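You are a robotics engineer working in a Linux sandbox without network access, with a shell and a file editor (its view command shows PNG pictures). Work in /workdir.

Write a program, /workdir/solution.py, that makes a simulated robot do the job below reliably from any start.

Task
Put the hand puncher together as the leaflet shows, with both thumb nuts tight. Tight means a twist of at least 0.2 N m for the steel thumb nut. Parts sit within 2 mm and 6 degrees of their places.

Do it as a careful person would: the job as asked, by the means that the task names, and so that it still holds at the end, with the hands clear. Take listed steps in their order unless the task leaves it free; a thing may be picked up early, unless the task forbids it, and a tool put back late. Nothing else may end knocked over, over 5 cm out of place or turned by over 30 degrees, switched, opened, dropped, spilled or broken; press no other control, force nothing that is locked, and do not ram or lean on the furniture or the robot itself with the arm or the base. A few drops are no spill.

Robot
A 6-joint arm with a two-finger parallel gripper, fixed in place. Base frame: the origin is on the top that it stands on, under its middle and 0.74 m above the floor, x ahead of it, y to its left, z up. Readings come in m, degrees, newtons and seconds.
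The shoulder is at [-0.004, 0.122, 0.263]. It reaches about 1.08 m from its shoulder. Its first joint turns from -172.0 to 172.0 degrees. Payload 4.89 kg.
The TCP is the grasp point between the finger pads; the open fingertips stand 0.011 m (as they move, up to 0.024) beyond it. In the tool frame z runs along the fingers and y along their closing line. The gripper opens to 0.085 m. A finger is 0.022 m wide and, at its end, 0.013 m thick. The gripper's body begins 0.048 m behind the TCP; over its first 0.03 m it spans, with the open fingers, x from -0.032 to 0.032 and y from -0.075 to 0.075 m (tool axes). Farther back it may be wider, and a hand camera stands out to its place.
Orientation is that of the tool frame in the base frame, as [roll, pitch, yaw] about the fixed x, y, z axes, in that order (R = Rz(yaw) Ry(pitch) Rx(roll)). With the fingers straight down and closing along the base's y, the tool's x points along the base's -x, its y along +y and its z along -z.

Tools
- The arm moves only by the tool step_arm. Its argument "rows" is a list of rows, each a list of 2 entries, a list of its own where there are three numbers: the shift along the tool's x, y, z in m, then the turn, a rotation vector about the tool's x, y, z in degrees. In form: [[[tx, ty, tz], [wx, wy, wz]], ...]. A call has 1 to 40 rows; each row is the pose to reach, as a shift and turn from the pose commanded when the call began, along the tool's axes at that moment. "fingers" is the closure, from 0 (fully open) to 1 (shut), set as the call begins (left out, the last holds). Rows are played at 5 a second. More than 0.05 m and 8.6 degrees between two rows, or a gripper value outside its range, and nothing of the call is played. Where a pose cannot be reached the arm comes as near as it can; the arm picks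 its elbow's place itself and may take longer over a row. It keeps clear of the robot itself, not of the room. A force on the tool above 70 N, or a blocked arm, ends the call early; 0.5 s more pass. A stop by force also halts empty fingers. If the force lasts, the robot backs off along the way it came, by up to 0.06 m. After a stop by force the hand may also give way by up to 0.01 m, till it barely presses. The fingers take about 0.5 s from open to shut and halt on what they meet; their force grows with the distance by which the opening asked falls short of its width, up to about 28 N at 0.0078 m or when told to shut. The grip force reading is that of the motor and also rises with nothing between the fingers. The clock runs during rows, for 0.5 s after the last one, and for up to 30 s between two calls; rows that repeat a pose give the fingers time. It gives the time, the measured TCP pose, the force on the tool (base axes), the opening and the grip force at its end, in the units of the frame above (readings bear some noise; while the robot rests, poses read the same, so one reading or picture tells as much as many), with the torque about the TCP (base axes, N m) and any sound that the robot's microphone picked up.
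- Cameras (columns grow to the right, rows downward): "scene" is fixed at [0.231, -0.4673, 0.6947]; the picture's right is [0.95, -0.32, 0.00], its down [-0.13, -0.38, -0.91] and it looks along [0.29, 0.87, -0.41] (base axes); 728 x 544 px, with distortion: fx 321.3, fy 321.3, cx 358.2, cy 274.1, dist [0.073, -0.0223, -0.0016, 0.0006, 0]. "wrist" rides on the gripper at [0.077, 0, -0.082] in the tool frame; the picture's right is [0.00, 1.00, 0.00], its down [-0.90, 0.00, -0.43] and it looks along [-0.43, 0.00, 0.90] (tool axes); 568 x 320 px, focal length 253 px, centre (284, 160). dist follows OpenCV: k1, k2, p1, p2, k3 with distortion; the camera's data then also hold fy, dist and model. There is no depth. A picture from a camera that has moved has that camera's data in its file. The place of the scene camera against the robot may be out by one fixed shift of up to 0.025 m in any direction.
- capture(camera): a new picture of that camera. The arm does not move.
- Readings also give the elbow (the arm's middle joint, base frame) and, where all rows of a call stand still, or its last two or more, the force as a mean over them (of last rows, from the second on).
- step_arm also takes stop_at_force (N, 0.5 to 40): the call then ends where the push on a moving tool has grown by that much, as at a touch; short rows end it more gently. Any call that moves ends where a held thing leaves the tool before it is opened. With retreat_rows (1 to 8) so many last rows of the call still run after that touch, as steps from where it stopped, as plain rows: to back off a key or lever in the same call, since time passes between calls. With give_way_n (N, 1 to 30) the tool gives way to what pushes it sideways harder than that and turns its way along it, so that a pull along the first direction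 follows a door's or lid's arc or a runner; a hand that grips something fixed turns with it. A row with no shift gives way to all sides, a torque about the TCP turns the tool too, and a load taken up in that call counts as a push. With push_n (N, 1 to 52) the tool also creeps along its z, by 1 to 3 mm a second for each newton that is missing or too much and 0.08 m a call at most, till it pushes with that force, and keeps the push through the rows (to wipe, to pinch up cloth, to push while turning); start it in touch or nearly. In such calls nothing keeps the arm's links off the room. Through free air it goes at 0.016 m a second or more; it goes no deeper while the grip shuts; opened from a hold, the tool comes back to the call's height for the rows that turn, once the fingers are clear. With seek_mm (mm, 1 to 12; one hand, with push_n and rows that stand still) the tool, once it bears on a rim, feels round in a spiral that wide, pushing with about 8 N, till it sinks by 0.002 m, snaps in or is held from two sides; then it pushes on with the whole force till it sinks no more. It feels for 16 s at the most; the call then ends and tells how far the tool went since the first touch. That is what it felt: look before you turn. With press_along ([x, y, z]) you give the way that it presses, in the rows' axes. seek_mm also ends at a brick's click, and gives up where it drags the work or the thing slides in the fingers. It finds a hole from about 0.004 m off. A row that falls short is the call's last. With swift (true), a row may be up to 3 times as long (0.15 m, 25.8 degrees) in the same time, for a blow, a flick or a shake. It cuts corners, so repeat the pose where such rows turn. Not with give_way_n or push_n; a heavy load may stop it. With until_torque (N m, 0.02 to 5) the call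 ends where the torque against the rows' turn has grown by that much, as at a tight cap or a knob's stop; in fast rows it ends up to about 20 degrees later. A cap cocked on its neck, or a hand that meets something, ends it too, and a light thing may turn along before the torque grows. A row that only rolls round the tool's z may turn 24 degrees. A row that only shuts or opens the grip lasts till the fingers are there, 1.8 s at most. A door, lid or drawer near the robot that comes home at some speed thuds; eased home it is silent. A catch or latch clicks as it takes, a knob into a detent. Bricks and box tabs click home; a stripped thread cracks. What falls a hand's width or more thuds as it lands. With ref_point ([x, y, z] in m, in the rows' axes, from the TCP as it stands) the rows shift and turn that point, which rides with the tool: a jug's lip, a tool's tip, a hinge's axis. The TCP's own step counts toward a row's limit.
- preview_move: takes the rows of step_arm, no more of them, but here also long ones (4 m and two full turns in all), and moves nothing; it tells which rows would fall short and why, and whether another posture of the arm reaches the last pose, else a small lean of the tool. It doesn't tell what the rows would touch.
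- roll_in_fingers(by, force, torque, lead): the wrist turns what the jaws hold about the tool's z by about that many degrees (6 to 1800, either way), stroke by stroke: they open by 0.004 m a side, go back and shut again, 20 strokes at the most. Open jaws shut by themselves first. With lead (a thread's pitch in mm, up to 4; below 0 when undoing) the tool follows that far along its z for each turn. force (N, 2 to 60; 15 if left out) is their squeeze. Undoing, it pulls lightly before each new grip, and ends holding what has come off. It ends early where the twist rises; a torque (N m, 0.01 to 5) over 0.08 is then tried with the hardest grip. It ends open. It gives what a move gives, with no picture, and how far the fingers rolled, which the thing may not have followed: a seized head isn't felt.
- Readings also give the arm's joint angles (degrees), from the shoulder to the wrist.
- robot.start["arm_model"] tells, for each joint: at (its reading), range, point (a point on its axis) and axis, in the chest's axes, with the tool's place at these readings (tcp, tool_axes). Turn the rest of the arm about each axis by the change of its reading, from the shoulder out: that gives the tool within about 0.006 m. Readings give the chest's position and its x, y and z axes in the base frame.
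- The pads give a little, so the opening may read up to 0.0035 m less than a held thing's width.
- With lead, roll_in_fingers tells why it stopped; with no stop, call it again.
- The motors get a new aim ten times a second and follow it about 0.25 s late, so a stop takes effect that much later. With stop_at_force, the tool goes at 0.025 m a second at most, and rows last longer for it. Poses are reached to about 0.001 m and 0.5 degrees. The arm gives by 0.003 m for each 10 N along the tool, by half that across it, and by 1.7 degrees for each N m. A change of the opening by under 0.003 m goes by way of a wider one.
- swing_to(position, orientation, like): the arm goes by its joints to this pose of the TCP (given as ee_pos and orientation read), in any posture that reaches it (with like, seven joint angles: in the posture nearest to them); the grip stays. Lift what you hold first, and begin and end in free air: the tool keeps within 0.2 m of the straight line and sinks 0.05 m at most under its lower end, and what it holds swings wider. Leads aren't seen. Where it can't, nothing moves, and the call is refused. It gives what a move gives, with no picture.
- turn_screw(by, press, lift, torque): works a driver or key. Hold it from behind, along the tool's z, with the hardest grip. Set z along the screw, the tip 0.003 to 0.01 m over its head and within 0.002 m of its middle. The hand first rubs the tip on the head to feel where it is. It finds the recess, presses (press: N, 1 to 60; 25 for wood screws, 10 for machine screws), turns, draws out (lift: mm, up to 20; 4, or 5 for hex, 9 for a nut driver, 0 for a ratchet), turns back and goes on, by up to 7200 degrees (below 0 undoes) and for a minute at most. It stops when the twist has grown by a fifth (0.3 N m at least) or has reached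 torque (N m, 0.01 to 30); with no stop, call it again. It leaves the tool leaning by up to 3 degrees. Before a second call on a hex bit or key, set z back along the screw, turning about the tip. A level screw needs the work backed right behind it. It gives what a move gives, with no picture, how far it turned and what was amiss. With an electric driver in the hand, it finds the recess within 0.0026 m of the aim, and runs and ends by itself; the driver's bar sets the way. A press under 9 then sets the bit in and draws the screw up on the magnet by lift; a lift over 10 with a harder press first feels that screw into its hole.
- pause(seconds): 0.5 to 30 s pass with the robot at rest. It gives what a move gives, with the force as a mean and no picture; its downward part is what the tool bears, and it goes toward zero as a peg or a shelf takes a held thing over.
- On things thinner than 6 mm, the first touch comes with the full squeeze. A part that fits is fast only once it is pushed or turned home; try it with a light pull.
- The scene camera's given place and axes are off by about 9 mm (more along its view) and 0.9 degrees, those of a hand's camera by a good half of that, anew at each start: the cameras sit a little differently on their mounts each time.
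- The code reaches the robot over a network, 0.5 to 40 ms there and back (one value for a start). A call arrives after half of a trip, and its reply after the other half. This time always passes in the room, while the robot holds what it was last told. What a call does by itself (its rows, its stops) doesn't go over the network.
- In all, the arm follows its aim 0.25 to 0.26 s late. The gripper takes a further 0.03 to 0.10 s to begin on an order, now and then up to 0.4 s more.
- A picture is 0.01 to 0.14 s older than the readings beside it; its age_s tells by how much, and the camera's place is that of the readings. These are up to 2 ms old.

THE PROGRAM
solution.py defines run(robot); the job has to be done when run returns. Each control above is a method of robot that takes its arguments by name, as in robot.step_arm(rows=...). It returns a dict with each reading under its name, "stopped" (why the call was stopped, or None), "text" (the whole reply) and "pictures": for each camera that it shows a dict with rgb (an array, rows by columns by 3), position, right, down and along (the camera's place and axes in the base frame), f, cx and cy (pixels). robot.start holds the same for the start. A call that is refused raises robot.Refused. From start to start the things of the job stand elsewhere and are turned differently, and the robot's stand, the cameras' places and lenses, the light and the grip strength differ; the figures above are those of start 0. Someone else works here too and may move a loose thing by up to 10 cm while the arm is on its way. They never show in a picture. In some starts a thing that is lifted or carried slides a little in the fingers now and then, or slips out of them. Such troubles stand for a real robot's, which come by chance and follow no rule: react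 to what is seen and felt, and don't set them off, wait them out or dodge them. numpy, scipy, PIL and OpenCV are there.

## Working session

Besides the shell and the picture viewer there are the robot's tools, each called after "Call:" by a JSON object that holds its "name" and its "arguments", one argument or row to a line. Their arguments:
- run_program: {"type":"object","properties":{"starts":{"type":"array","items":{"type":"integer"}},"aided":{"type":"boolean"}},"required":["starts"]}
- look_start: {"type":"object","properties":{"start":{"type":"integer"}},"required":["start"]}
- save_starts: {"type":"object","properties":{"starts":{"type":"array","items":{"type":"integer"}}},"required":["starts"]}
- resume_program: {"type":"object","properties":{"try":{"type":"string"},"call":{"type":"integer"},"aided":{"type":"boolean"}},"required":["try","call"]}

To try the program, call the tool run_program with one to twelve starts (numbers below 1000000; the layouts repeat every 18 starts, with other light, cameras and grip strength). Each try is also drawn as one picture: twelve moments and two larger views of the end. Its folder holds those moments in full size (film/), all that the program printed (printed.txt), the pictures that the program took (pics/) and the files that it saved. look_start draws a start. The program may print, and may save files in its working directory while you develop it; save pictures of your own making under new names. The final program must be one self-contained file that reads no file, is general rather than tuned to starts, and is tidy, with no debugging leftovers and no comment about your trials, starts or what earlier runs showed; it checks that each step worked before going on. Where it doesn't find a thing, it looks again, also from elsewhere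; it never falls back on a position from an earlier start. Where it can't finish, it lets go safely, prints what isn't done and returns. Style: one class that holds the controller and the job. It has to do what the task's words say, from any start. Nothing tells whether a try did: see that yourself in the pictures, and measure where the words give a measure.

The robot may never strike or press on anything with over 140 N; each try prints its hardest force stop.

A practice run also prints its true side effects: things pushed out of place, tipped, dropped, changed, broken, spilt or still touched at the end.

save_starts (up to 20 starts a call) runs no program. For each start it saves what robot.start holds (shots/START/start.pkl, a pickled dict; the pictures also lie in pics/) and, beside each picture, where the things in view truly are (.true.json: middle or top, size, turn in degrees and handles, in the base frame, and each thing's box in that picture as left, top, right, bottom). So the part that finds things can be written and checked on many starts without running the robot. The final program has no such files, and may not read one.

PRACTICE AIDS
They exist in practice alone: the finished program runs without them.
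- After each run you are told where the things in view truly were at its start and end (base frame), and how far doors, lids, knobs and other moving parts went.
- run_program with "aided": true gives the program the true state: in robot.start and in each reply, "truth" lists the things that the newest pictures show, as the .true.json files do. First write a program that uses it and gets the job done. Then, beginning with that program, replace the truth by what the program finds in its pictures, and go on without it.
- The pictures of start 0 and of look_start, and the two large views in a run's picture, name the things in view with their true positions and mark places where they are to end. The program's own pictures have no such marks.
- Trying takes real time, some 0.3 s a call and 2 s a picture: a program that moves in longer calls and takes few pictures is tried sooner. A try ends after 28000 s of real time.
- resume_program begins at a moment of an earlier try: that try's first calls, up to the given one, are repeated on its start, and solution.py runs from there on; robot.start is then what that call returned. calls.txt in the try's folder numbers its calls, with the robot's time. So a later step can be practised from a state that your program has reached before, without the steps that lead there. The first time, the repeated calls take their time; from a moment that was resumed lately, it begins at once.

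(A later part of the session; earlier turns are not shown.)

```bash
cd /workdir && cat src/50_job.py | head -330
```

```text
# ---------------------------------------------------------------- the robot and its job

HIGH = 0.4
THREAD_PITCH = 1.25 * MM
TIGHT_TORQUES = (0.3, 0.26, 0.23)  # N m; the lower ones serve where the pads slip before the first is reached
LONGEST_SLIDE = 0.009
MOST_SETBACKS = 12
ANYWHERE = grid(np.arange(0.0, 1.25, 0.01), np.arange(-1.1, 0.9, 0.01), [0.0])


class Setback(Exception):
    """A step did not work as planned."""


class Assembler:
    def __init__(self, robot):
        self.robot = robot
        self.read(robot.start)
        self.mount_error = np.zeros(6)
        self.calibrated = False
        self.cloth = self.table = self.board = self.base = self.held = None
        self.scenery, self.loose = [], []
        self.slots = empty_slots()

    # ---- moving

    def read(self, reply):
        self.p = np.array(reply["ee_pos"])
        self.R = Rotation.from_euler("xyz", reply["orientation"], degrees=True).as_matrix()
        self.pose = self.p, self.R
        self.opening = reply["opening"]
        return reply["stopped"]

    def call(self, control, **arguments):
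        """Runs one of the robot's controls; returns why it stopped early, if it did."""
        try:
            stopped = self.read(getattr(self.robot, control)(**arguments))
        except self.robot.Refused as refusal:
            raise Setback(f"{control} was refused: {refusal}") from refusal
        if self.held and self.opening < self.held.width / 2:
            kind, self.held = self.held.kind, None
            raise Setback(f"the {kind} is no longer in the fingers")
        return stopped

    def play(self, poses, **options):
        while poses:
            if norm(poses[0][0] - self.p) > 0.035 or norm(turn_vector(self.R.T @ poses[0][1])) > 6:
                poses = between(self.pose, poses[0]) + poses[1:]
            turned = [norm(turn_vector(self.R.T @ R)) > 150 for _, R in poses[:39]] + [True]
            count = turned.index(True) + 1
            rows = [[((p - self.p) @ self.R).tolist(), turn_vector(self.R.T @ R).tolist()] for p, R in poses[:count]]
            stopped = self.call("step_arm", rows=rows, **options)
            if stopped:
                return stopped
            poses = poses[count:]

    def move(self, *legs):
        """Goes through free air along legs of (pose, step)."""
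        poses, start = [], self.pose
        for end, step in legs:
            if norm(end[0] - start[0]) > 0.1 * MM or not np.allclose(end[1], start[1], atol=1e-3):
                poses += between(start, end, step)
                start = end
        stopped = self.play(poses + [start])
        if stopped:
            raise Setback(stopped)

    def travel(self, pose):
        legs = route(self.pose, pose, self.opening, self.things(), self.held)
        if not legs:
            raise Setback("there is no clear way for the arm")
        self.move(*legs)

    def settle(self, pose):
        for _ in range(2):
            if norm(pose[0] - self.p) > 0.4 * MM or norm(turn_vector(self.R.T @ pose[1])) > 0.3:
                self.move((pose, 0.003))

    def feel(self, target, force, step):
        """Shifts the tool toward a point until it meets something; returns how far it is from the point."""
        shares = spread(0, 1, step / max(norm(target - self.p), step))[1:]
        self.play([shifted(self.pose, t * (target - self.p)) for t in shares], stop_at_force=force)
        return norm(target - self.p)

    def set_fingers(self, opening):
        self.play([self.pose] * 2, fingers=float(np.clip(1 - opening / FULL_OPENING, 0, 1)))

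    def release(self):
        """Opens a little and leaves upward."""
        width, self.held = self.opening, None
        self.set_fingers(width + RELEASE_GAP + 1.5 * MM)
        self.rise(0.045)

    def rise(self, height):
        self.move((shifted(self.pose, height * UP), 0.01))

    # ---- looking

    def fitted(self):
        return [slot for slot in self.slots if slot.filled]

    def to_fit(self):
        return [slot for slot in self.slots if not slot.filled]

    def in_place(self, slot):
        return carried(slot, self.base.p, self.base.R)

    def assembly(self):
        return members(self.base, self.fitted()) if self.base else []

    def things(self):
        return self.scenery + self.loose + self.assembly()

    def look(self):
        view = prepare(self.robot.capture(camera="wrist")["pictures"]["wrist"], self.opening, *self.pose)
        mount(view, self.mount_error, 4 if self.calibrated else 12)
        if self.cloth is None:
            self.cloth = cloth_tone([view])
        classify(view, self.cloth)
        return view

    def look_down(self, way, radius):
        self.travel((radius * along(way) + HIGH * UP, tool_axes(way)))
        return self.look()

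    def look_at(self, target, reach, earlier=(), facing=None):
        """A view of the target, or none if the arm cannot get there."""
        place = plan_view(target, reach, self.pose, self.things(), earlier, facing)
        if not place:
            return []
        self.travel(place.pose)
        return [self.look()]

    def look_round(self, target, reach, count):
        """Views of the target from different sides."""
        if self.opening < FULL_OPENING - 0.005:
            self.set_fingers(FULL_OPENING)
        views = []
        for _ in range(count):
            views += self.look_at(target, reach, views)
        if not views:
            raise Setback("there is no place to look from")
        return views

    # ---- finding things

    def take_stock(self, attempt):
        """Finds out anew where everything is and which parts are in place."""
        self.set_fingers(FULL_OPENING)
        views = self.overview()
        if self.calibrated:
            self.review_all()
        else:
            self.calibrate_camera(views)
        self.survey(views, attempt)

    def overview(self):
        """Finds the base, the board and the leaflet from high up."""
        views = []
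        for way in (heading(self.base.p) if self.base else -15, 20, -50, 60, -90):
            views.append(self.look_down(way, 0.42))
            if self.find_base(views):
                break
        else:
            raise Setback("the base is nowhere to be seen")
        views += [self.look_down(heading(self.base.p), radius) for radius in (0.6, 0.82)]
        self.cloth = cloth_tone(views[-3:-1])
        for view in views:
            classify(view, self.cloth)
        self.find_scenery(views)
        return views

    def find_base(self, views):
        found = find_large("base", views, None, [], ANYWHERE)
        guesses = [centred("base", found.R @ turn(UP, yaw), centre(found)) for yaw in (0, 180)] if found else []
        bases = [fit(guess, views, [], RESTING, riders=self.fitted()) for guess in guesses + self.assembly()[:1]]
        scores = [support(members(base, self.fitted()), views, []) for base in bases]
        if bases and max(scores) > CONVINCING or found and found.score > 0.3:
            self.base = bases[np.argmax(scores)]
            return True

    def find_scenery(self, views):
        """The board and the leaflet that faces it; whatever stands beside the leaflet is kept clear of as a whole."""
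        self.table, found = map_table(views), []
        places = ANYWHERE[within(self.table.hull, ANYWHERE)]
        for kind in ("board", "leaflet"):
            thing = find_large(kind, views, None, found + self.assembly(), places, *found)
            if not thing or thing.score < 0.3:
                raise Setback(f"the {kind} is nowhere to be seen")
            found.append(thing)
        self.board, leaflet = found
        self.scenery = [self.board, leaflet, body("clutter", leaflet.R, leaflet.p)]

    def calibrate_camera(self, far_views):
        """Finds how the camera sits on its mount, from views all round the bare base."""
        views = []
        for way, reach in ((-135, 0.16), (-45, 0.2), (45, 0.16), (135, 0.2)):
            views += self.look_at(self.base.p + 0.018 * UP, reach, facing=heading(self.base.p) + way)
        blue = [Record(**{**vars(view), "tensor": edge_tensor(cv2.GaussianBlur(view.colour["blue"], (0, 0), 1.5))})
                for view in views]
        rough, error = calibrate(self.base, blue, self.mount_error, (24, 18, 12, 8, 6))
        results = []
        for yaw in (0, 180):
            base, fine = calibrate(centred("base", rough.R @ turn(UP, yaw), centre(rough)), views, error, (6, 4, 3, 2, 1.5))
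            results.append((support([base], views, []), base, fine))
        score, base, error = max(results, key=lambda result: result[0])
        if len(views) < 3 or score < 0.65:
            raise Setback("the views of the base do not agree")
        self.base, self.mount_error = calibrate(base, views + far_views, error, (3, 2, 1.5, 1.2, 1, 1, 1))
        self.calibrated = True
        for view in far_views:
            mount(view, self.mount_error)

    def survey(self, far_views, attempt):
        """Sweeps along the table and finds the loose parts; sweeps again, to a side, while some are missing."""
        wanted = Counter(slot.kind for slot in self.to_fit())
        way = unit((self.board.p - self.base.p) * FLAT)
        length = norm(self.board.p - self.base.p)
        views = []
        for side in np.roll([0, 0.1, -0.1], attempt % 3 if attempt > 1 else 0):
            for step in spread(-0.1, length + 0.2, 0.13):
                target = self.base.p + step * way + side * np.cross(UP, way)
                views += self.look_at(target, 0.28, facing=heading(way))
            self.find_scenery(far_views + views)
            known = self.scenery + self.assembly()
            large = []
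            for kind in ("strip", "bar"):
                part = wanted[kind] and find_large(kind, views + far_views[-1:], self.table, known + large, ANYWHERE)
                if part and part.score > CONVINCING:
                    large.append(part)
            small = {kind: count for kind, count in wanted.items() if SHAPES[kind].round}
            self.loose = large + find_small(small, views, self.table, known + large)
            self.table = map_table(far_views + views, self.loose)
            if len(self.loose) == len(self.to_fit()):
                return

    def inspect(self, part):
        """Looks closely at a loose part and returns it as it truly lies, with the views of it."""
        views = self.look_round(thickest(part), 0.15, 2) if part.shape.round else self.look_round(centre(part), 0.2, 3)
        others = without(self.things(), part)
        if part.shape.round:
            found = find_round(part.kind, clues(part.kind, views, self.table, others), others, thickest(part), 0.015)
        else:
            found = find_large(part.kind, views, self.table, others, ANYWHERE[norm(ANYWHERE - part.p * FLAT) < 0.03])
        if not found or found.score < CONVINCING:
            raise Setback(f"the {part.kind} is not where it was")
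        found.views = views
        self.loose = without(self.loose, part) + [found]
        return found

    def locate_base(self, views, riders, in_front):
        others = self.scenery + self.loose + [in_front]
        base = fit(self.base, views, others, RESTING, riders=riders)
        if support(members(base, riders), views, others) < CONVINCING:
            raise Setback("the base is not where it was")
        self.base = base

    def seated(self, slot, views):
        """The part as it sits in its place, or None; a nut may sit anywhere on its stud."""
        planned = self.in_place(slot)
        others = self.scenery + members(self.base, without(self.fitted(), slot))
        play = 0.008 if slot.kind == "nut" else 0
        guesses = [body(slot.kind, planned.R, planned.p + rise * UP) for rise in np.linspace(0, play, 5 if play else 1)]
        part = max((fit(guess, views, others, stiffness(2, 2), (3, 2, 1.5, 1, 1)) for guess in guesses),
                   key=lambda part: support([part], views, others))
        part.rise = part.p[2] - planned.p[2]
        shown = support([part], views, others) > 0.55 and colour_shares(part, clues(slot.kind, views, None, []))[0] > 0.2
        if shown and norm((part.p - planned.p) * FLAT) < 2 * MM and -2 * MM < part.rise < play + 2 * MM and tilt(part) < 6:
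            return part

    def review(self, slot):
        """Checks from two sides whether a place holds its part, and returns the part if so."""
        believed, slot.filled = slot.filled, True
        try:
            views = self.look_round(centre(self.in_place(slot)), 0.17, 2)
        finally:
            slot.filled = believed
        self.locate_base(views, without(self.fitted(), slot), self.in_place(slot))
        part = self.seated(slot, views)
        slot.filled, slot.tight = bool(part), bool(part) and slot.tight
        return part

    def review_all(self):
        """Checks the places of the parts that show, and those that are to be filled next."""
        next_kinds = [slot.kind for slot in self.to_fit()[:1]]
        for slot in self.slots[::-1]:
            if (slot.filled or slot.kind in next_kinds) and not any(covers(upper, slot) for upper in self.fitted()):
                self.review(slot)

    # ---- handling parts

    def way_down(self, slopes, things):
        """A planner that puts a held part on bare cloth between the base and the board."""
        spots = free_spots(self.table, self.base.p + 0.2 * unit(self.board.p - self.base.p), things)
        return lambda held, start: plan_set_down(held, start, slopes, spots, self.table, things)

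    def choose_grasp(self, part, slot):
        """A grasp that serves to fit the part; failing that, one to put it down more handily."""
        others, spec = without(self.things(), part), GRIPS[part.kind]
        if slot and (part.kind in ("strip", "bar", "pin") or tilt(part) < 1):
            goal = self.in_place(slot)
            grasp = plan_grasp(part, self.pose, spec.steepest, spec.lowest,
                               lambda held, start: plan_insertion(held, start, goal, others), others)
            if grasp:
                return grasp, True
        for slopes in STANCES[part.kind]:
            grasp = plan_grasp(part, self.pose, 180, -1 if slopes == LYING else 2.5 * MM, self.way_down(slopes, others), others)
            if grasp:
                return grasp, False
        return None, False

    def pick(self, part, grasp):
        others = without(self.things(), part)
        self.set_fingers(grasp.opening)
        before = shifted(grasp.pose, -APPROACH * grasp.R[:, 2])
        self.travel(before)
        self.settle(before)
        if self.feel(grasp.pose[0], 6, 0.004) > 0.004:
            raise Setback(f"something is in the way to the {part.kind}")
        view = self.look()
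        ties = stiffness([2, 2, 0.1], [0.1, 0.1, 2]) if tilt(part) % 179 < 1 else stiffness(1, 2)
        seen = fit(grasp.part, [view] + part.views, others, ties, (3, 2, 1.5, 1, 1))
        if support([seen], [view], others) < 0.3:
            raise Setback(f"the {part.kind} is not between the fingers")
        self.set_fingers(0)
        if not min(grasp.width, GRIPS[part.kind].width) - 0.004 < self.opening < grasp.width + 0.005:
            raise Setback(f"the fingers did not close on the {part.kind}")
        self.held = gripped(seen, self.pose, self.opening)
```

```bash
cd /workdir && cat src/50_job.py | tail -n +331
```

```text
        self.loose = without(self.loose, part)
        self.held.first_seen = self.see_held(self.look())

    def see_held(self, view):
        """The held part in the tool frame, as a view shows it."""
        ties = stiffness([2, 0.2, 2], [0.3, 3, 0.3], self.R)
        fits = [fit(carried(self.held, self.p + rise * MM * UP, self.R), [view], [], ties) for rise in (0, -2, 2)]
        return relative(max(fits, key=lambda part: support([part], [view], [])), *self.pose)

    def set_down(self):
        """Puts the held part on bare cloth and returns it as it should lie."""
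        for slopes in STANCES[self.held.kind]:
            place = self.way_down(slopes, self.things())(self.held, self.pose)
            if place:
                break
        else:
            raise Setback(f"there is no room to put the {self.held.kind} down")
        self.travel(shifted(place.pose, 0.03 * UP))
        if self.feel(place.pose[0] - 0.004 * UP, 3, 0.002) > 0.015:
            raise Setback(f"something lies where the {self.held.kind} was to be put down")
        part = carried(self.held, *self.pose)
        self.loose.append(part)
        self.release()
        return part

    def make_room(self, part):
        """Moves a close neighbour of a part that cannot be grasped."""
        def gap(other):
            return distance(skin(other), part).min()

        for other in sorted((other for other in without(self.loose, part) if gap(other) < 0.06), key=gap):
            other = self.inspect(other)
            grasp, _ = self.choose_grasp(other, None)
            if grasp:
                self.pick(other, grasp)
                self.set_down()
                return
        raise Setback(f"the {part.kind} cannot be grasped as it lies")

    def insert(self, slot):
        """Carries the held part to its place and lowers it in; tells whether it went all the way."""
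        for _ in range(2):
            plan = plan_insertion(self.held, self.pose, self.in_place(slot), self.things())
            if not plan:
                return False
            self.travel(shifted(plan.pose, max(slot.depth + 0.016, 0.07 - slot.p[2]) * UP))
            if self.feel(plan.pose[0] + (slot.depth + LONGEST_SLIDE) * UP, 5, 0.004) > 0.006:
                raise Setback(f"something is in the way of the {slot.kind}")
            view = self.look()
            if np.degrees(norm(departure(self.see_held(view), self.held.first_seen)[3:])) > 6:
                return False
            self.locate_base([view], self.fitted(), carried(self.held, *self.pose))
            goal = self.in_place(slot)
            if self.held.shape.round:
                goal.R = plan.pose[1] @ self.held.R
            end = holding(self.held, goal)
            if self.lower_into(slot, end):
                return True
            self.feel(np.r_[self.p[:2], end[0][2] + slot.depth + 0.016], 15, 0.003)
        return False

    def lower_into(self, slot, end):
        """Feels down to the end pose, and round for the opening where the part comes to bear too early.

        A part that has sunk in the fingers is home early: it is then hemmed in, or has gone most of a long way.
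        """
        self.settle(shifted(end, (slot.depth + LONGEST_SLIDE) * UP))
        before, hemmed_in = np.inf, False
        for attempt in range(4):
            self.feel(np.r_[(self.p if attempt else end[0])[:2], end[0][2] - 0.003], 4, MM)
            short = self.p[2] - end[0][2]
            if slot.kind == "nut":
                return short < slot.depth + 1.5 * MM
            stays = before - short < 1.5 * MM and short < LONGEST_SLIDE
            if short < 1.3 * MM or stays and (hemmed_in or slot.depth > 2 * LONGEST_SLIDE):
                return True
            if attempt < 3:
                before = short
                hemmed_in = self.play([self.pose] * 2, push_n=6, seek_mm=3, press_along=(-UP @ self.R).tolist())
        return False

    def twist(self, degrees, torque):
        """Turns the nut between the jaws; tells whether its twist reached the torque on the way."""
        stopped = self.call("roll_in_fingers", by=degrees, force=15, torque=torque, lead=THREAD_PITCH / MM)
        return "torque asked for" in (stopped or "")

    def screw_down(self, slot):
        """Turns a nut till it bears, or till the fingertips are about to touch the bar; tells whether it bears."""
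        self.held = None
        for _ in range(6):
            room = self.p[2] - finger_depth(GRIPS["nut"].width) - self.in_place(slot).p[2] - 0.8 * MM
            if room < 0.1 * MM:
                break
            if self.twist(min(360 * room / THREAD_PITCH, 1800), TIGHT_TORQUES[-1]):
                return True
        return False

    def install(self, slot):
        """Brings a part to its place, by way of the cloth if it cannot be fitted as it lies."""
        parts = sorted((part for part in self.loose if part.kind == slot.kind), key=lambda part: norm(part.p))
        if not parts:
            raise Setback(f"no loose {slot.kind} was found")
        part = parts[0]
        for _ in range(6):
            part = self.inspect(part)
            grasp, direct = self.choose_grasp(part, slot)
            if not grasp:
                self.make_room(part)
                continue
            self.pick(part, grasp)
            if direct and self.insert(slot):
                slot.filled = True
                if slot.kind == "nut":
                    self.screw_down(slot)
                    self.rise(0.045)
                else:
                    self.release()
                if not self.review(slot):
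                    raise Setback(f"the {slot.kind} does not sit in its place")
                return
            part = self.set_down()
        raise Setback(f"the {slot.kind} does not go into its place")

    def tighten(self, slot):
        """Tries the twist of a nut on its stud once more, and checks that it has come down on the bar."""
        nut = self.review(slot)
        if not nut:
            raise Setback("a nut is not on its stud")
        nut = body("nut", np.eye(3), self.in_place(slot).p + max(nut.rise, 0) * UP)
        others = self.scenery + self.loose + members(self.base, without(self.fitted(), slot))
        grasp = plan_grasp(nut, self.pose, 1, GRIPS["nut"].lowest, lambda held, start: Record(cost=0), others)
        if not grasp:
            raise Setback("a nut cannot be reached")
        self.set_fingers(grasp.opening)
        self.travel(shifted(grasp.pose, 0.025 * UP))
        if self.feel(grasp.pose[0], 6, 0.003) > 0.004:
            raise Setback("something is in the way to a nut")
        self.settle(grasp.pose)
        twisted = self.screw_down(slot) and any(self.twist(90, torque) for torque in TIGHT_TORQUES)
        self.rise(0.045)
        nut = self.review(slot)
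        slot.tight = bool(twisted and nut and nut.rise < 3 * MM)
        if not slot.tight:
            raise Setback("a nut did not come tight")

    # ---- the job

    def assemble(self):
        for slot in self.slots:
            if slot.kind == "spring":
                for nut in self.slots:
                    if nut.kind == "nut" and not nut.tight:
                        self.tighten(nut)
            if not slot.filled:
                self.install(slot)

    def let_go(self):
        """Leaves the hand empty, open and above the parts."""
        try:
            if self.held:
                self.set_down()
        except Setback as setback:
            print(f"Setback: {setback}.")
        if self.held:
            self.feel(self.p * FLAT, 3, 0.003)
        if self.held or self.p[2] < 0.12:
            self.release()

    def run(self):
        for attempt in range(MOST_SETBACKS):
            try:
                if attempt:
                    self.let_go()
                else:
                    self.move((shifted(self.pose, (HIGH - self.p[2]) * UP), 0.04))
                self.take_stock(attempt)
                self.assemble()
                break
            except Setback as setback:
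                print(f"Setback: {setback}.")
        try:
            self.let_go()
            self.look_down(heading(self.p), 0.5)
        except Setback as setback:
            print(f"The hand could not withdraw: {setback}.")
        left = [f"fit a {slot.kind}" for slot in self.to_fit()]
        left += ["tighten a nut" for slot in self.slots if slot.kind == "nut" and not slot.tight]
        print("Not done: " + ", ".join(left) + "." if left else "The hand puncher is assembled and both nuts are tight.")


def run(robot):
    Assembler(robot).run()
```

```bash
cd /workdir && cat src/30_vision.py src/35_finding.py
```

```text
# ---------------------------------------------------------------- pictures

def edge_tensor(image):
    gx, gy = (np.atleast_3d(cv2.Scharr(image, cv2.CV_32F, *order, scale=1 / 32)) for order in ((1, 0), (0, 1)))
    return np.dstack([(gx * gx).sum(2), (gx * gy).sum(2), (gy * gy).sum(2)])


def prepare(shot, opening, tool_p, tool_R):
    """A wrist picture with its edges, the camera's data and the state of the hand."""
    logs = np.log(cv2.GaussianBlur(shot["rgb"].astype(np.float32), (0, 0), 0.6) + 20)
    axes = Rotation.from_matrix(np.column_stack([shot["right"], shot["down"], shot["along"]])).as_matrix()
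    return Record(rgb=shot["rgb"], tensor=edge_tensor(logs), given_p=np.array(shot["position"], float), given_R=axes,
                  f=shot["f"], middle=np.array([shot["cx"], shot["cy"]]) - 0.5, opening=opening, tool_p=tool_p, tool_R=tool_R)


def mount(view, error, margin=4):
    """Corrects the camera's place by its mounting error (shift, turn) and masks the fingers."""
    view.p = view.given_p + view.given_R @ error[:3]
    view.R = view.given_R @ Rotation.from_rotvec(error[3:]).as_matrix()
    if margin:
        taken = np.zeros(view.rgb.shape[:2], np.uint8)
        for box in finger_boxes(view.opening):
            box[4] = max(box[4], -0.072)
            corners = project(view, box_corners(box) @ view.tool_R.T + view.tool_p)
            cv2.fillConvexPoly(taken, cv2.convexHull(np.int32(np.round(corners))), 1)
        view.free = 1 - cv2.dilate(taken, np.ones((2 * margin + 1,) * 2, np.uint8))
        view.free[:2] = view.free[-2:] = view.free[:, :2] = view.free[:, -2:] = 0


def project(view, points):
    local = (points - view.p) @ view.R
    return local[..., :2] / np.maximum(local[..., 2:], 1e-3) * view.f + view.middle


def sample(image, pixels, how=cv2.INTER_LINEAR):
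    pixels = np.asarray(pixels, np.float32)
    count = pixels.size // 2
    rows = np.zeros((count // 256 + 1, 256, 2), np.float32)
    rows.reshape(-1, 2)[:count] = pixels.reshape(-1, 2).clip(-1e4, 1e4)
    values = cv2.remap(image, rows, None, how).reshape(-1, *image.shape[2:])
    return values[:count].reshape(pixels.shape[:-1] + image.shape[2:])


def in_sight(view, points, things=()):
    free = sample(view.free, project(view, points), cv2.INTER_NEAREST) > 0
    return free & ~hidden(points, view.p, things)


def seen_edges(view, thing, others):
    """The visible edge points of a thing with their pixels and the edges' normals in the picture."""
    points, tangents = edges(thing, view.p)
    keep = in_sight(view, points, [thing]) & ~hidden(points, view.p, others, -0.5 * MM)
    points, tangents = points[keep], tangents[keep]
    pixels = project(view, points)
    way = unit(project(view, points + 1e-4 * tangents) - pixels)
    return points, pixels, np.column_stack([-way[:, 1], way[:, 0]])


def contrast(view, pixels, normals, how=cv2.INTER_LINEAR):
    """The colour gradient along the normals, less the one across them."""
    J = sample(view.tensor, pixels, how)
    nx, ny = normals[..., 0], normals[..., 1]
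    through = J[..., 0] * nx * nx + 2 * J[..., 1] * nx * ny + J[..., 2] * ny * ny
    return np.sqrt(np.maximum(3 * through - 2 * (J[..., 0] + J[..., 2]), 0))


def strength(contrasts):
    return contrasts ** 2 / (contrasts ** 2 + 0.04 ** 2)


def match_edges(view, thing, others, reach):
    """For each visible edge point: the picture's edge nearby, as an offset in pixels with a weight,
    and the pixels by which the point moves across the edge for each metre in space."""
    points, pixels, normals = seen_edges(view, thing, others)
    steps = spread(-2 * reach - 1, 2 * reach + 1, 0.5)
    profile = contrast(view, pixels[:, None] + normals[:, None] * steps[:, None], normals[:, None], cv2.INTER_CUBIC)
    before, here, after = profile[:, :-2], profile[:, 1:-1], profile[:, 2:]
    worth = (here > before) * (here >= after) * np.sqrt(here) * strength(here) * np.exp(-0.5 * (steps[1:-1] / reach) ** 2)
    best = np.arange(len(points)), worth.argmax(1)
    before, here, after = before[best], here[best], after[best]
    shift = np.clip(0.5 * (after - before) / np.maximum(2 * here - before - after, 1e-9), -0.5, 0.5)
    offsets = steps[1:-1][best[1]] + shift * (steps[1] - steps[0])
    local = (points - view.p) @ view.R
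    rates = np.column_stack([normals, -(normals * local[:, :2]).sum(1) / local[:, 2]]) * view.f / local[:, 2:]
    weights = (worth[best] > 0) * strength(here) / (1 + (2 * offsets / reach) ** 2)
    return points, offsets, weights, rates @ view.R.T


def moved(thing, shift, spin):
    return centred(thing.kind, Rotation.from_rotvec(spin).as_matrix() @ thing.R, centre(thing) + shift)


def stiffness(shift, spin, axes=np.eye(3)):
    """Weights that tie a fit to its first guess, from the doubts (mm, degrees) along the given axes."""
    out = np.zeros((6, 6))
    out[:3, :3] = axes @ np.diag((np.ones(3) * shift * MM) ** -2.0) @ axes.T
    out[3:, 3:] = axes @ np.diag(np.radians(np.ones(3) * spin) ** -2.0) @ axes.T
    return out


RESTING = stiffness([20, 20, 0.03], [0.03, 0.03, 20])
LOOSE = stiffness(6, 10)


def departure(thing, guess):
    return np.r_[centre(thing) - centre(guess), np.radians(turn_vector(thing.R @ guess.R.T))]


def fit(thing, views, others, ties, reaches=(4, 3, 2, 1.5, 1.2, 1, 1), riders=()):
    """Moves a model, and any that ride on it, until their edges lie on those in the pictures."""
    guess = thing
    for reach in reaches:
        normal, pull = ties.copy(), -ties @ departure(thing, guess)
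        group = members(thing, riders)
        for view, member in product(views, group):
            points, offsets, weights, rates = match_edges(view, member, others + without(group, member), reach)
            jacobian = np.hstack([rates, np.cross(points - centre(thing), rates)])
            normal += jacobian.T * weights @ jacobian
            pull += jacobian.T * weights @ offsets
        step = np.linalg.solve(normal, pull)
        thing = moved(thing, step[:3], step[3:])
    return thing


def support(group, views, others):
    """From 0 to 1: the share of the things' visible edges that the pictures show."""
    shown, count = 0, 10
    for view, member in product(views, group):
        _, pixels, normals = seen_edges(view, member, others + without(group, member))
        near = pixels[:, None] + normals[:, None] * np.array([[-0.5], [0], [0.5]])
        shown += strength(contrast(view, near, normals[:, None]).max(1)).sum()
        count += len(pixels)
    return shown / count


def calibrate(base, views, error, reaches):
    """Fits the base and the camera's mounting error together, to views from all round."""
    guess, ties = base, block_diag(RESTING, stiffness([4, 4, 10], 1))
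    for reach in reaches:
        normal, pull = ties.copy(), -ties @ np.r_[departure(base, guess), error]
        for view in views:
            mount(view, error, margin=0)
            points, offsets, weights, rates = match_edges(view, base, [], reach)
            jacobian = np.hstack([rates, np.cross(points - centre(base), rates),
                                  -rates @ view.R, -np.cross(points - view.p, rates) @ view.R])
            normal += jacobian.T * weights @ jacobian
            pull += jacobian.T * weights @ offsets
        step = np.linalg.solve(normal, pull)
        base, error = moved(base, step[:3], step[3:6]), error + step[6:]
    return base, error


# ---------------------------------------------------------------- finding things by colour

CONVINCING = 0.4


def ramp(x, zero, one):
    return np.clip((x - zero) / (one - zero), 0, 1)


def tones(view):
    """Warmth, magenta and lightness of each pixel, in hundredths of a natural logarithm."""
    red, green, blue = np.moveaxis(100 * np.log(cv2.GaussianBlur(view.rgb.astype(np.float32), (0, 0), 1.0) + 8), 2, 0)
    return np.dstack([red - blue, (red + blue) / 2 - green, green])


def cloth_tone(views):
    """The tones of the table cloth: the largest dark surface in views from high up."""
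    pixels = np.vstack([tones(view)[view.free > 0][::7] for view in views])
    rough = np.median(pixels[pixels[:, 2] < np.percentile(pixels[:, 2], 35)], 0)
    return np.median(pixels[(abs(pixels - rough) < [6, 4, 40]).all(1)], 0)


def classify(view, cloth):
    """Notes how well each pixel agrees with each material."""
    warm, magenta, light = np.moveaxis(tones(view) - np.float32(cloth), 2, 0)
    overexposed = ramp(cv2.blur(view.rgb, (3, 3)).min(2).astype(np.float32), 205, 228)
    warm *= 1 - overexposed
    bare = ramp(abs(warm), 14, 8) * ramp(magenta, -5, -2.5) * ramp(light, 55, 35) * ramp(light, -70, -50)
    plain = ramp(warm, -16, -8) * ramp(warm, 28, 18) * (1 - bare)
    brass = np.maximum(ramp(magenta, -19, -26) * ramp(warm, 25, 45), ramp(warm, 80, 100) * ramp(magenta, 0, -10))
    view.colour = {"cloth": bare,
                   "red": ramp(magenta, 8, 18) * ramp(warm, 30, 60),
                   "wood": ramp(warm, 18, 28) * ramp(magenta, 0, -5) * (1 - brass),
                   "brass": np.maximum(brass, 0.6 * ramp(light, 110, 135) * ramp(warm, 45, 30)),
                   "blue": ramp(warm, -4, -14) * ramp(warm, -75, -60) * ramp(magenta, -2, -5) * ramp(light, 95, 75),
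                   "white": plain * ramp(light, 60, 85),
                   "steel": plain * (0.4 + 0.6 * ramp(light, -35, -5)),
                   "black": plain * (0.4 + 0.6 * ramp(light, 25, -5))}


def outline(view, points):
    """The pixels inside the convex outline of some points."""
    mask = np.zeros(view.free.shape, np.uint8)
    ahead = points[(points - view.p) @ view.R[:, 2] > 0.015]
    if len(ahead) > 2:
        cv2.fillConvexPoly(mask, cv2.convexHull(np.int32(np.round(8 * project(view, ahead)))), 1, shift=3)
    return mask


def silhouette(view, thing, first=0):
    return np.max([outline(view, hull @ thing.R.T + thing.p) for hull in thing.shape.hulls[first:]], axis=0)


def grown(mask, pixels):
    return cv2.dilate(mask, cv2.getStructuringElement(cv2.MORPH_ELLIPSE, (2 * int(round(pixels)) + 1,) * 2))


def map_table(views, parts=()):
    """The cells of the table top that are bare cloth once the parts are gone, their rim and their convex hull."""
    xs, ys = np.arange(-0.1, 1.4, 0.005), np.arange(-1.2, 1.0, 0.005)
    cells = grid(xs, ys, [0.0]).reshape(len(xs), len(ys), 3)
    seen = [sample(cv2.blur(view.colour["cloth"], (3, 3)) * view.free, project(view, cells)) > 0.8 for view in views]
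    patches = ndimage.label(ndimage.binary_opening(np.any(seen, axis=0), iterations=2))[0]
    bare = patches == 1 + np.bincount(patches.ravel())[1:].argmax()
    hull = ConvexHull(cells[bare][:, :2]).equations
    for part in parts:
        bare |= (distance(cells + centre(part)[2] * UP, part) < 0.02) & within(hull, cells)
    rim = bare & ~ndimage.binary_erosion(bare)
    return Record(cells=cells[bare], rim=cells[rim], to_rim=KDTree(cells[rim]).query, hull=hull)


def within(hull, points):
    return np.all([points[..., :2] @ side[:2] + side[2] < 0 for side in hull], axis=0)


def clues(kind, views, table, known):
    """For each view: how well its pixels suit the kind, and which of them may show it at all."""
    colour, plain = SHAPES[kind].colour, {"white", "steel", "black"}
    out = []
    for view in views:
        usable = view.free * (outline(view, table.rim) if table else 1)
        for thing in known:
            alike = thing.shape.colour == colour or {thing.shape.colour, colour} <= plain
            if thing.kind == "leaflet" or alike:
                usable = usable * (1 - grown(silhouette(view, thing), 5 if thing.kind == "leaflet" else 2))
            elif thing.kind == "base" and colour in plain:
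                usable = usable * (1 - grown(silhouette(view, thing, first=1), 2))
        usable = usable.astype(np.float32)
        out.append(Record(view=view, usable=usable, suits=(view.colour[colour] * usable).astype(np.float32)))
    return out


def colour_shares(thing, clue_list):
    """The share of a thing's colour within its outline, and in a ring round it."""
    totals = np.zeros((2, 2))
    for clue in clue_list:
        view = clue.view
        inner = silhouette(view, thing)
        ring = grown(inner, max(2, 0.003 * view.f / norm(view.p - centre(thing)))) - inner
        for row, mask in enumerate((inner, ring)):
            totals[row] += clue.suits[mask > 0].sum(), clue.usable[mask > 0].sum()
    return totals[:, 0] / (totals[:, 1] + [40, 20])


def agreement(thing, clue_list, others):
    """From 0 to 1: how well the colours and edges in the pictures bear out a thing's pose."""
    inner, ring = colour_shares(thing, clue_list)
    return 0.5 * (inner - ring) + 0.5 * support([thing], [clue.view for clue in clue_list], others)


@lru_cache(maxsize=None)
def stencil(kind):
    """Points in and round the broad face of a large thing, weighted +1 inside and against that outside."""
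    model = body(kind, np.eye(3), np.zeros(3))
    count = np.arange(233)
    shares = np.column_stack([(count + 0.5) / 233, (count * 144 + 0.5) % 233 / 233])
    if kind == "leaflet":
        corner, end, _, top = np.array(LEAFLET_FACE) * MM
        points = corner + (shares * 1.2 - 0.1) @ [end - corner, top - corner]
    else:
        span = model.shape.size[:2] + 2 * min(0.3 * model.shape.size[1], 0.03)
        points = np.column_stack([(shares - 0.5) * span, np.full(233, 0.007)])
    inside = distance(points, model) < 0.5 * MM
    return points, np.where(inside, 1 / inside.sum(), -0.7 / (~inside).sum())


def search_large(kind, clue_list, places, tilting, fronting):
    """The pose that best covers the kind's colour, by a random search that narrows round the best tries."""
    points, weights = stencil(kind)
    maps = [cv2.blur(clue.suits - 0.4 * clue.usable, (3, 3)) for clue in clue_list]

    def votes(spots):
        return sum(sample(image, project(clue.view, spots)) for clue, image in zip(clue_list, maps))

    def axes(poses):
        return Rotation.from_euler("xyz", poses[:, 3:], degrees=True).as_matrix()

    random, to_places = np.random.default_rng(0), KDTree(places).query
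    likely = places[votes(places + points[weights > 0].mean(0) * UP + 0.005 * UP * tilting) > 0]
    if not len(likely):
        return None
    poses = np.zeros((4000, 6))
    poses[:, :3] = likely[random.integers(len(likely), size=len(poses))] + 0.007 * UP * tilting
    poses[:, 5] = random.uniform(0, 360, len(poses))
    length = SHAPES[kind].size[0]
    doubt = np.array([0.08 * length, 0.08 * length, 0.006 * tilting, 5 * tilting, 3 * tilting, 8])
    for scale, keep in ((1, 60), (0.7, 20), (0.5, 10), (0.35, 6), (0.25, 4), (0.15, 1)):
        worth = votes(points @ axes(poses).transpose(0, 2, 1) + poses[:, None, :3]) @ weights
        worth -= 10 * (to_places(poses[:, :3])[0] > 0.025)
        if fronting:
            worth -= 10 * ((unit(poses[:, :3] - fronting.p) * axes(poses)[:, :, 1]).sum(1) < 0.7)
        best = poses[np.argsort(-worth)[:keep]]
        poses = np.vstack([best, np.repeat(best, 900 // keep, 0) + scale * doubt * random.normal(size=(900 // keep * keep, 6))])
    return body(kind, axes(best)[0], best[0, :3])


def best_of(things, count):
    return sorted(things, key=lambda thing: -thing.score)[:count]


def find_large(kind, views, table, known, places, fronting=None):
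    """The base, board, leaflet, strip or bar, with its `score`; None if its colour is nowhere.

    It is sought at the given places, and with its front toward the thing `fronting` if there is one.
    """
    clue_list = clues(kind, views, table, known)
    tilting = kind in ("strip", "bar")
    rough = search_large(kind, clue_list, places, tilting, fronting)
    if not rough:
        return None

    def tried(guess, ties, price):
        thing = fit(guess, views, known, ties, (12, 9, 6, 4, 3, 2, 1.5, 1, 1)[2 * tilting:])
        thing.score, thing.terms = agreement(thing, clue_list, known) - price, (ties, price)
        return thing

    found = []
    for yaw in (0,) if fronting else (0, 180):
        guess = centred(kind, rough.R @ turn(UP, yaw), centre(rough))
        level = turn(UP, heading(guess.R[:, 0]))
        floors = {ground(point, known) for point in np.linspace(guess.p - 0.01 * guess.R[:, 1], guess.p + 0.01 * guess.R[:, 1], 3)}
        found += [tried(body(kind, level, guess.p * FLAT + floor * UP), RESTING, 0) for floor in (floors if tilting else [0])]
        if tilting:
            found.append(tried(guess, stiffness(6, [3, 8, 8], guess.R), 0.02))
    for thing in best_of(found, 2) if tilting and best_of(found, 1)[0].score < 0.75 else []:
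        found += [tried(moved(thing, 0.008 * thing.R @ along(way), np.zeros(3)), *thing.terms) for way in range(0, 360, 90)]
    return best_of(found, 1)[0]


def bulk(kind):
    """The middle and the radius of a round part's thickest drum."""
    _, _, radius, z0, z1 = SHAPES[kind].drums[0]
    return (z0 + z1) / 2 * UP, radius


def thickest(part):
    return part.p + part.R @ bulk(part.kind)[0]


def blob_votes(kind, clue_list, spots):
    """How much the pictures look like a lone patch of the part's colour and size at each spot."""
    total, weight = 0, 0.6
    for clue in clue_list:
        view = clue.view
        radius = bulk(kind)[1] * view.f / norm(view.p - spots.mean(0)).clip(0.08, max(view.p[2] * 1.15, 0.1))
        both = np.dstack([clue.suits, clue.usable])
        inner, outer = (cv2.GaussianBlur(both, (0, 0), k * radius) for k in (0.55, 1.5))
        patch = inner[..., 0] / (inner[..., 1] + 0.05) - outer[..., 0] / (outer[..., 1] + 0.05)
        votes = sample(np.dstack([patch * inner[..., 1], inner[..., 1]]), project(view, spots))
        total, weight = total + votes[:, 0], weight + votes[:, 1]
    return total / weight


def stances(kind, floors, uneven, height):
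    """The ways in which a round part may stand or lie, as (axes, height of its bulk, ties, price)."""
    middle, radius = bulk(kind)
    around = range(0, 360 if kind == "pin" else 180, 30)
    for floor in floors:
        yield np.eye(3), floor + middle[2], RESTING, 0
        if kind == "pin":
            yield turn([1, 0, 0], 180), floor + SHAPES[kind].size[2] - middle[2], RESTING, 0.01
    for floor in floors:
        for way in around:
            yield turn(along(way), 90), floor + radius, stiffness([20, 20, 0.5], [3, 3, 20]), 0.02
    if uneven:
        for slant, way in [(0, 0)] + [(slant, way) for slant in (25, 50, 70) for way in range(0, 360, 30)]:
            yield turn(along(way), slant), height, LOOSE, 0.03


def find_round(kind, clue_list, known, near, reach, enough=1.0):
    """The best-fitting pose of a round part within reach of a point, with its `score`."""
    middle, radius = bulk(kind)
    spots = near * FLAT + grid(spread(-reach, reach, MM), spread(-reach, reach, MM), np.arange(6, 70, 2) * MM)
    votes = blob_votes(kind, clue_list, spots)
    peak = spots[votes.argmax()]
    floors = sorted({ground(peak + offset, known) for offset in [np.zeros(3), *circle(0, 0, 0, radius * 0.4, 4)[0]]})
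    uneven = len({ground(peak + offset, known) for offset in [np.zeros(3), *circle(0, 0, 0, radius + 0.004, 12)[0]]}) > 1
    views = [clue.view for clue in clue_list]

    def tried(R, spot, ties, price):
        thing = fit(body(kind, R, spot - R @ middle), views, known, ties, (3, 2, 1.5, 1, 1))
        thing.score, thing.terms = agreement(thing, clue_list, known) - price, (ties, price)
        return thing

    found = []
    for R, height, ties, price in stances(kind, floors, uneven, peak[2]):
        spot = spots[np.argmax(votes - 1e3 * abs(spots[:, 2] - height))] * FLAT + height * UP
        found.append(tried(R, spot, ties, price))
        if found[-1].score > enough:
            return found[-1]
    for count in (4, 2, 1, 1):
        for thing, way in product(best_of(found, count), range(20 * count, 20 * count + 360, 60)):
            found.append(tried(thing.R, thickest(thing) + 0.003 * along(way), *thing.terms))
            if thing.terms[0] is LOOSE:
                found.append(tried(turn(thing.R @ along(way), 14) @ thing.R, thickest(thing), *thing.terms))
    return best_of(found, 1)[0]


def find_small(wanted, views, table, known):
    """The loose round parts in the views, at most as many of each kind as wanted."""
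    low, high = table.rim.min(0), table.rim.max(0)
    spots = grid(np.arange(low[0], high[0], 0.005), np.arange(low[1], high[1], 0.005), [0.0])
    spots = spots[within(table.hull, spots) & (norm(spots) > 0.25)]
    spots = (spots + np.arange(8, 70, 7)[:, None, None] * MM * UP).reshape(-1, 3)
    candidates = []
    for kind, count in wanted.items():
        clue_list = clues(kind, views, table, known)
        votes = blob_votes(kind, clue_list, spots)
        for _ in range(count + 3):
            peak = spots[votes.argmax()]
            if votes.max() < 0.12:
                break
            votes[norm((spots - peak) * FLAT) < 0.02] = 0
            seeing = sorted((clue for clue in clue_list if sample(clue.usable, project(clue.view, peak[None]))[0] > 0.5),
                            key=lambda clue: norm(clue.view.p - peak))
            if seeing:
                candidates.append(find_round(kind, seeing[:4], known, peak, 0.008, enough=0.7))
    found = []
    for thing in best_of(candidates, len(candidates)):
        taken = any(distance(thickest(thing), other) < 0.006 for other in found)
        if thing.score > CONVINCING and not taken and sum(other.kind == thing.kind for other in found) < wanted[thing.kind]:
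            found.append(thing)
    return found
```

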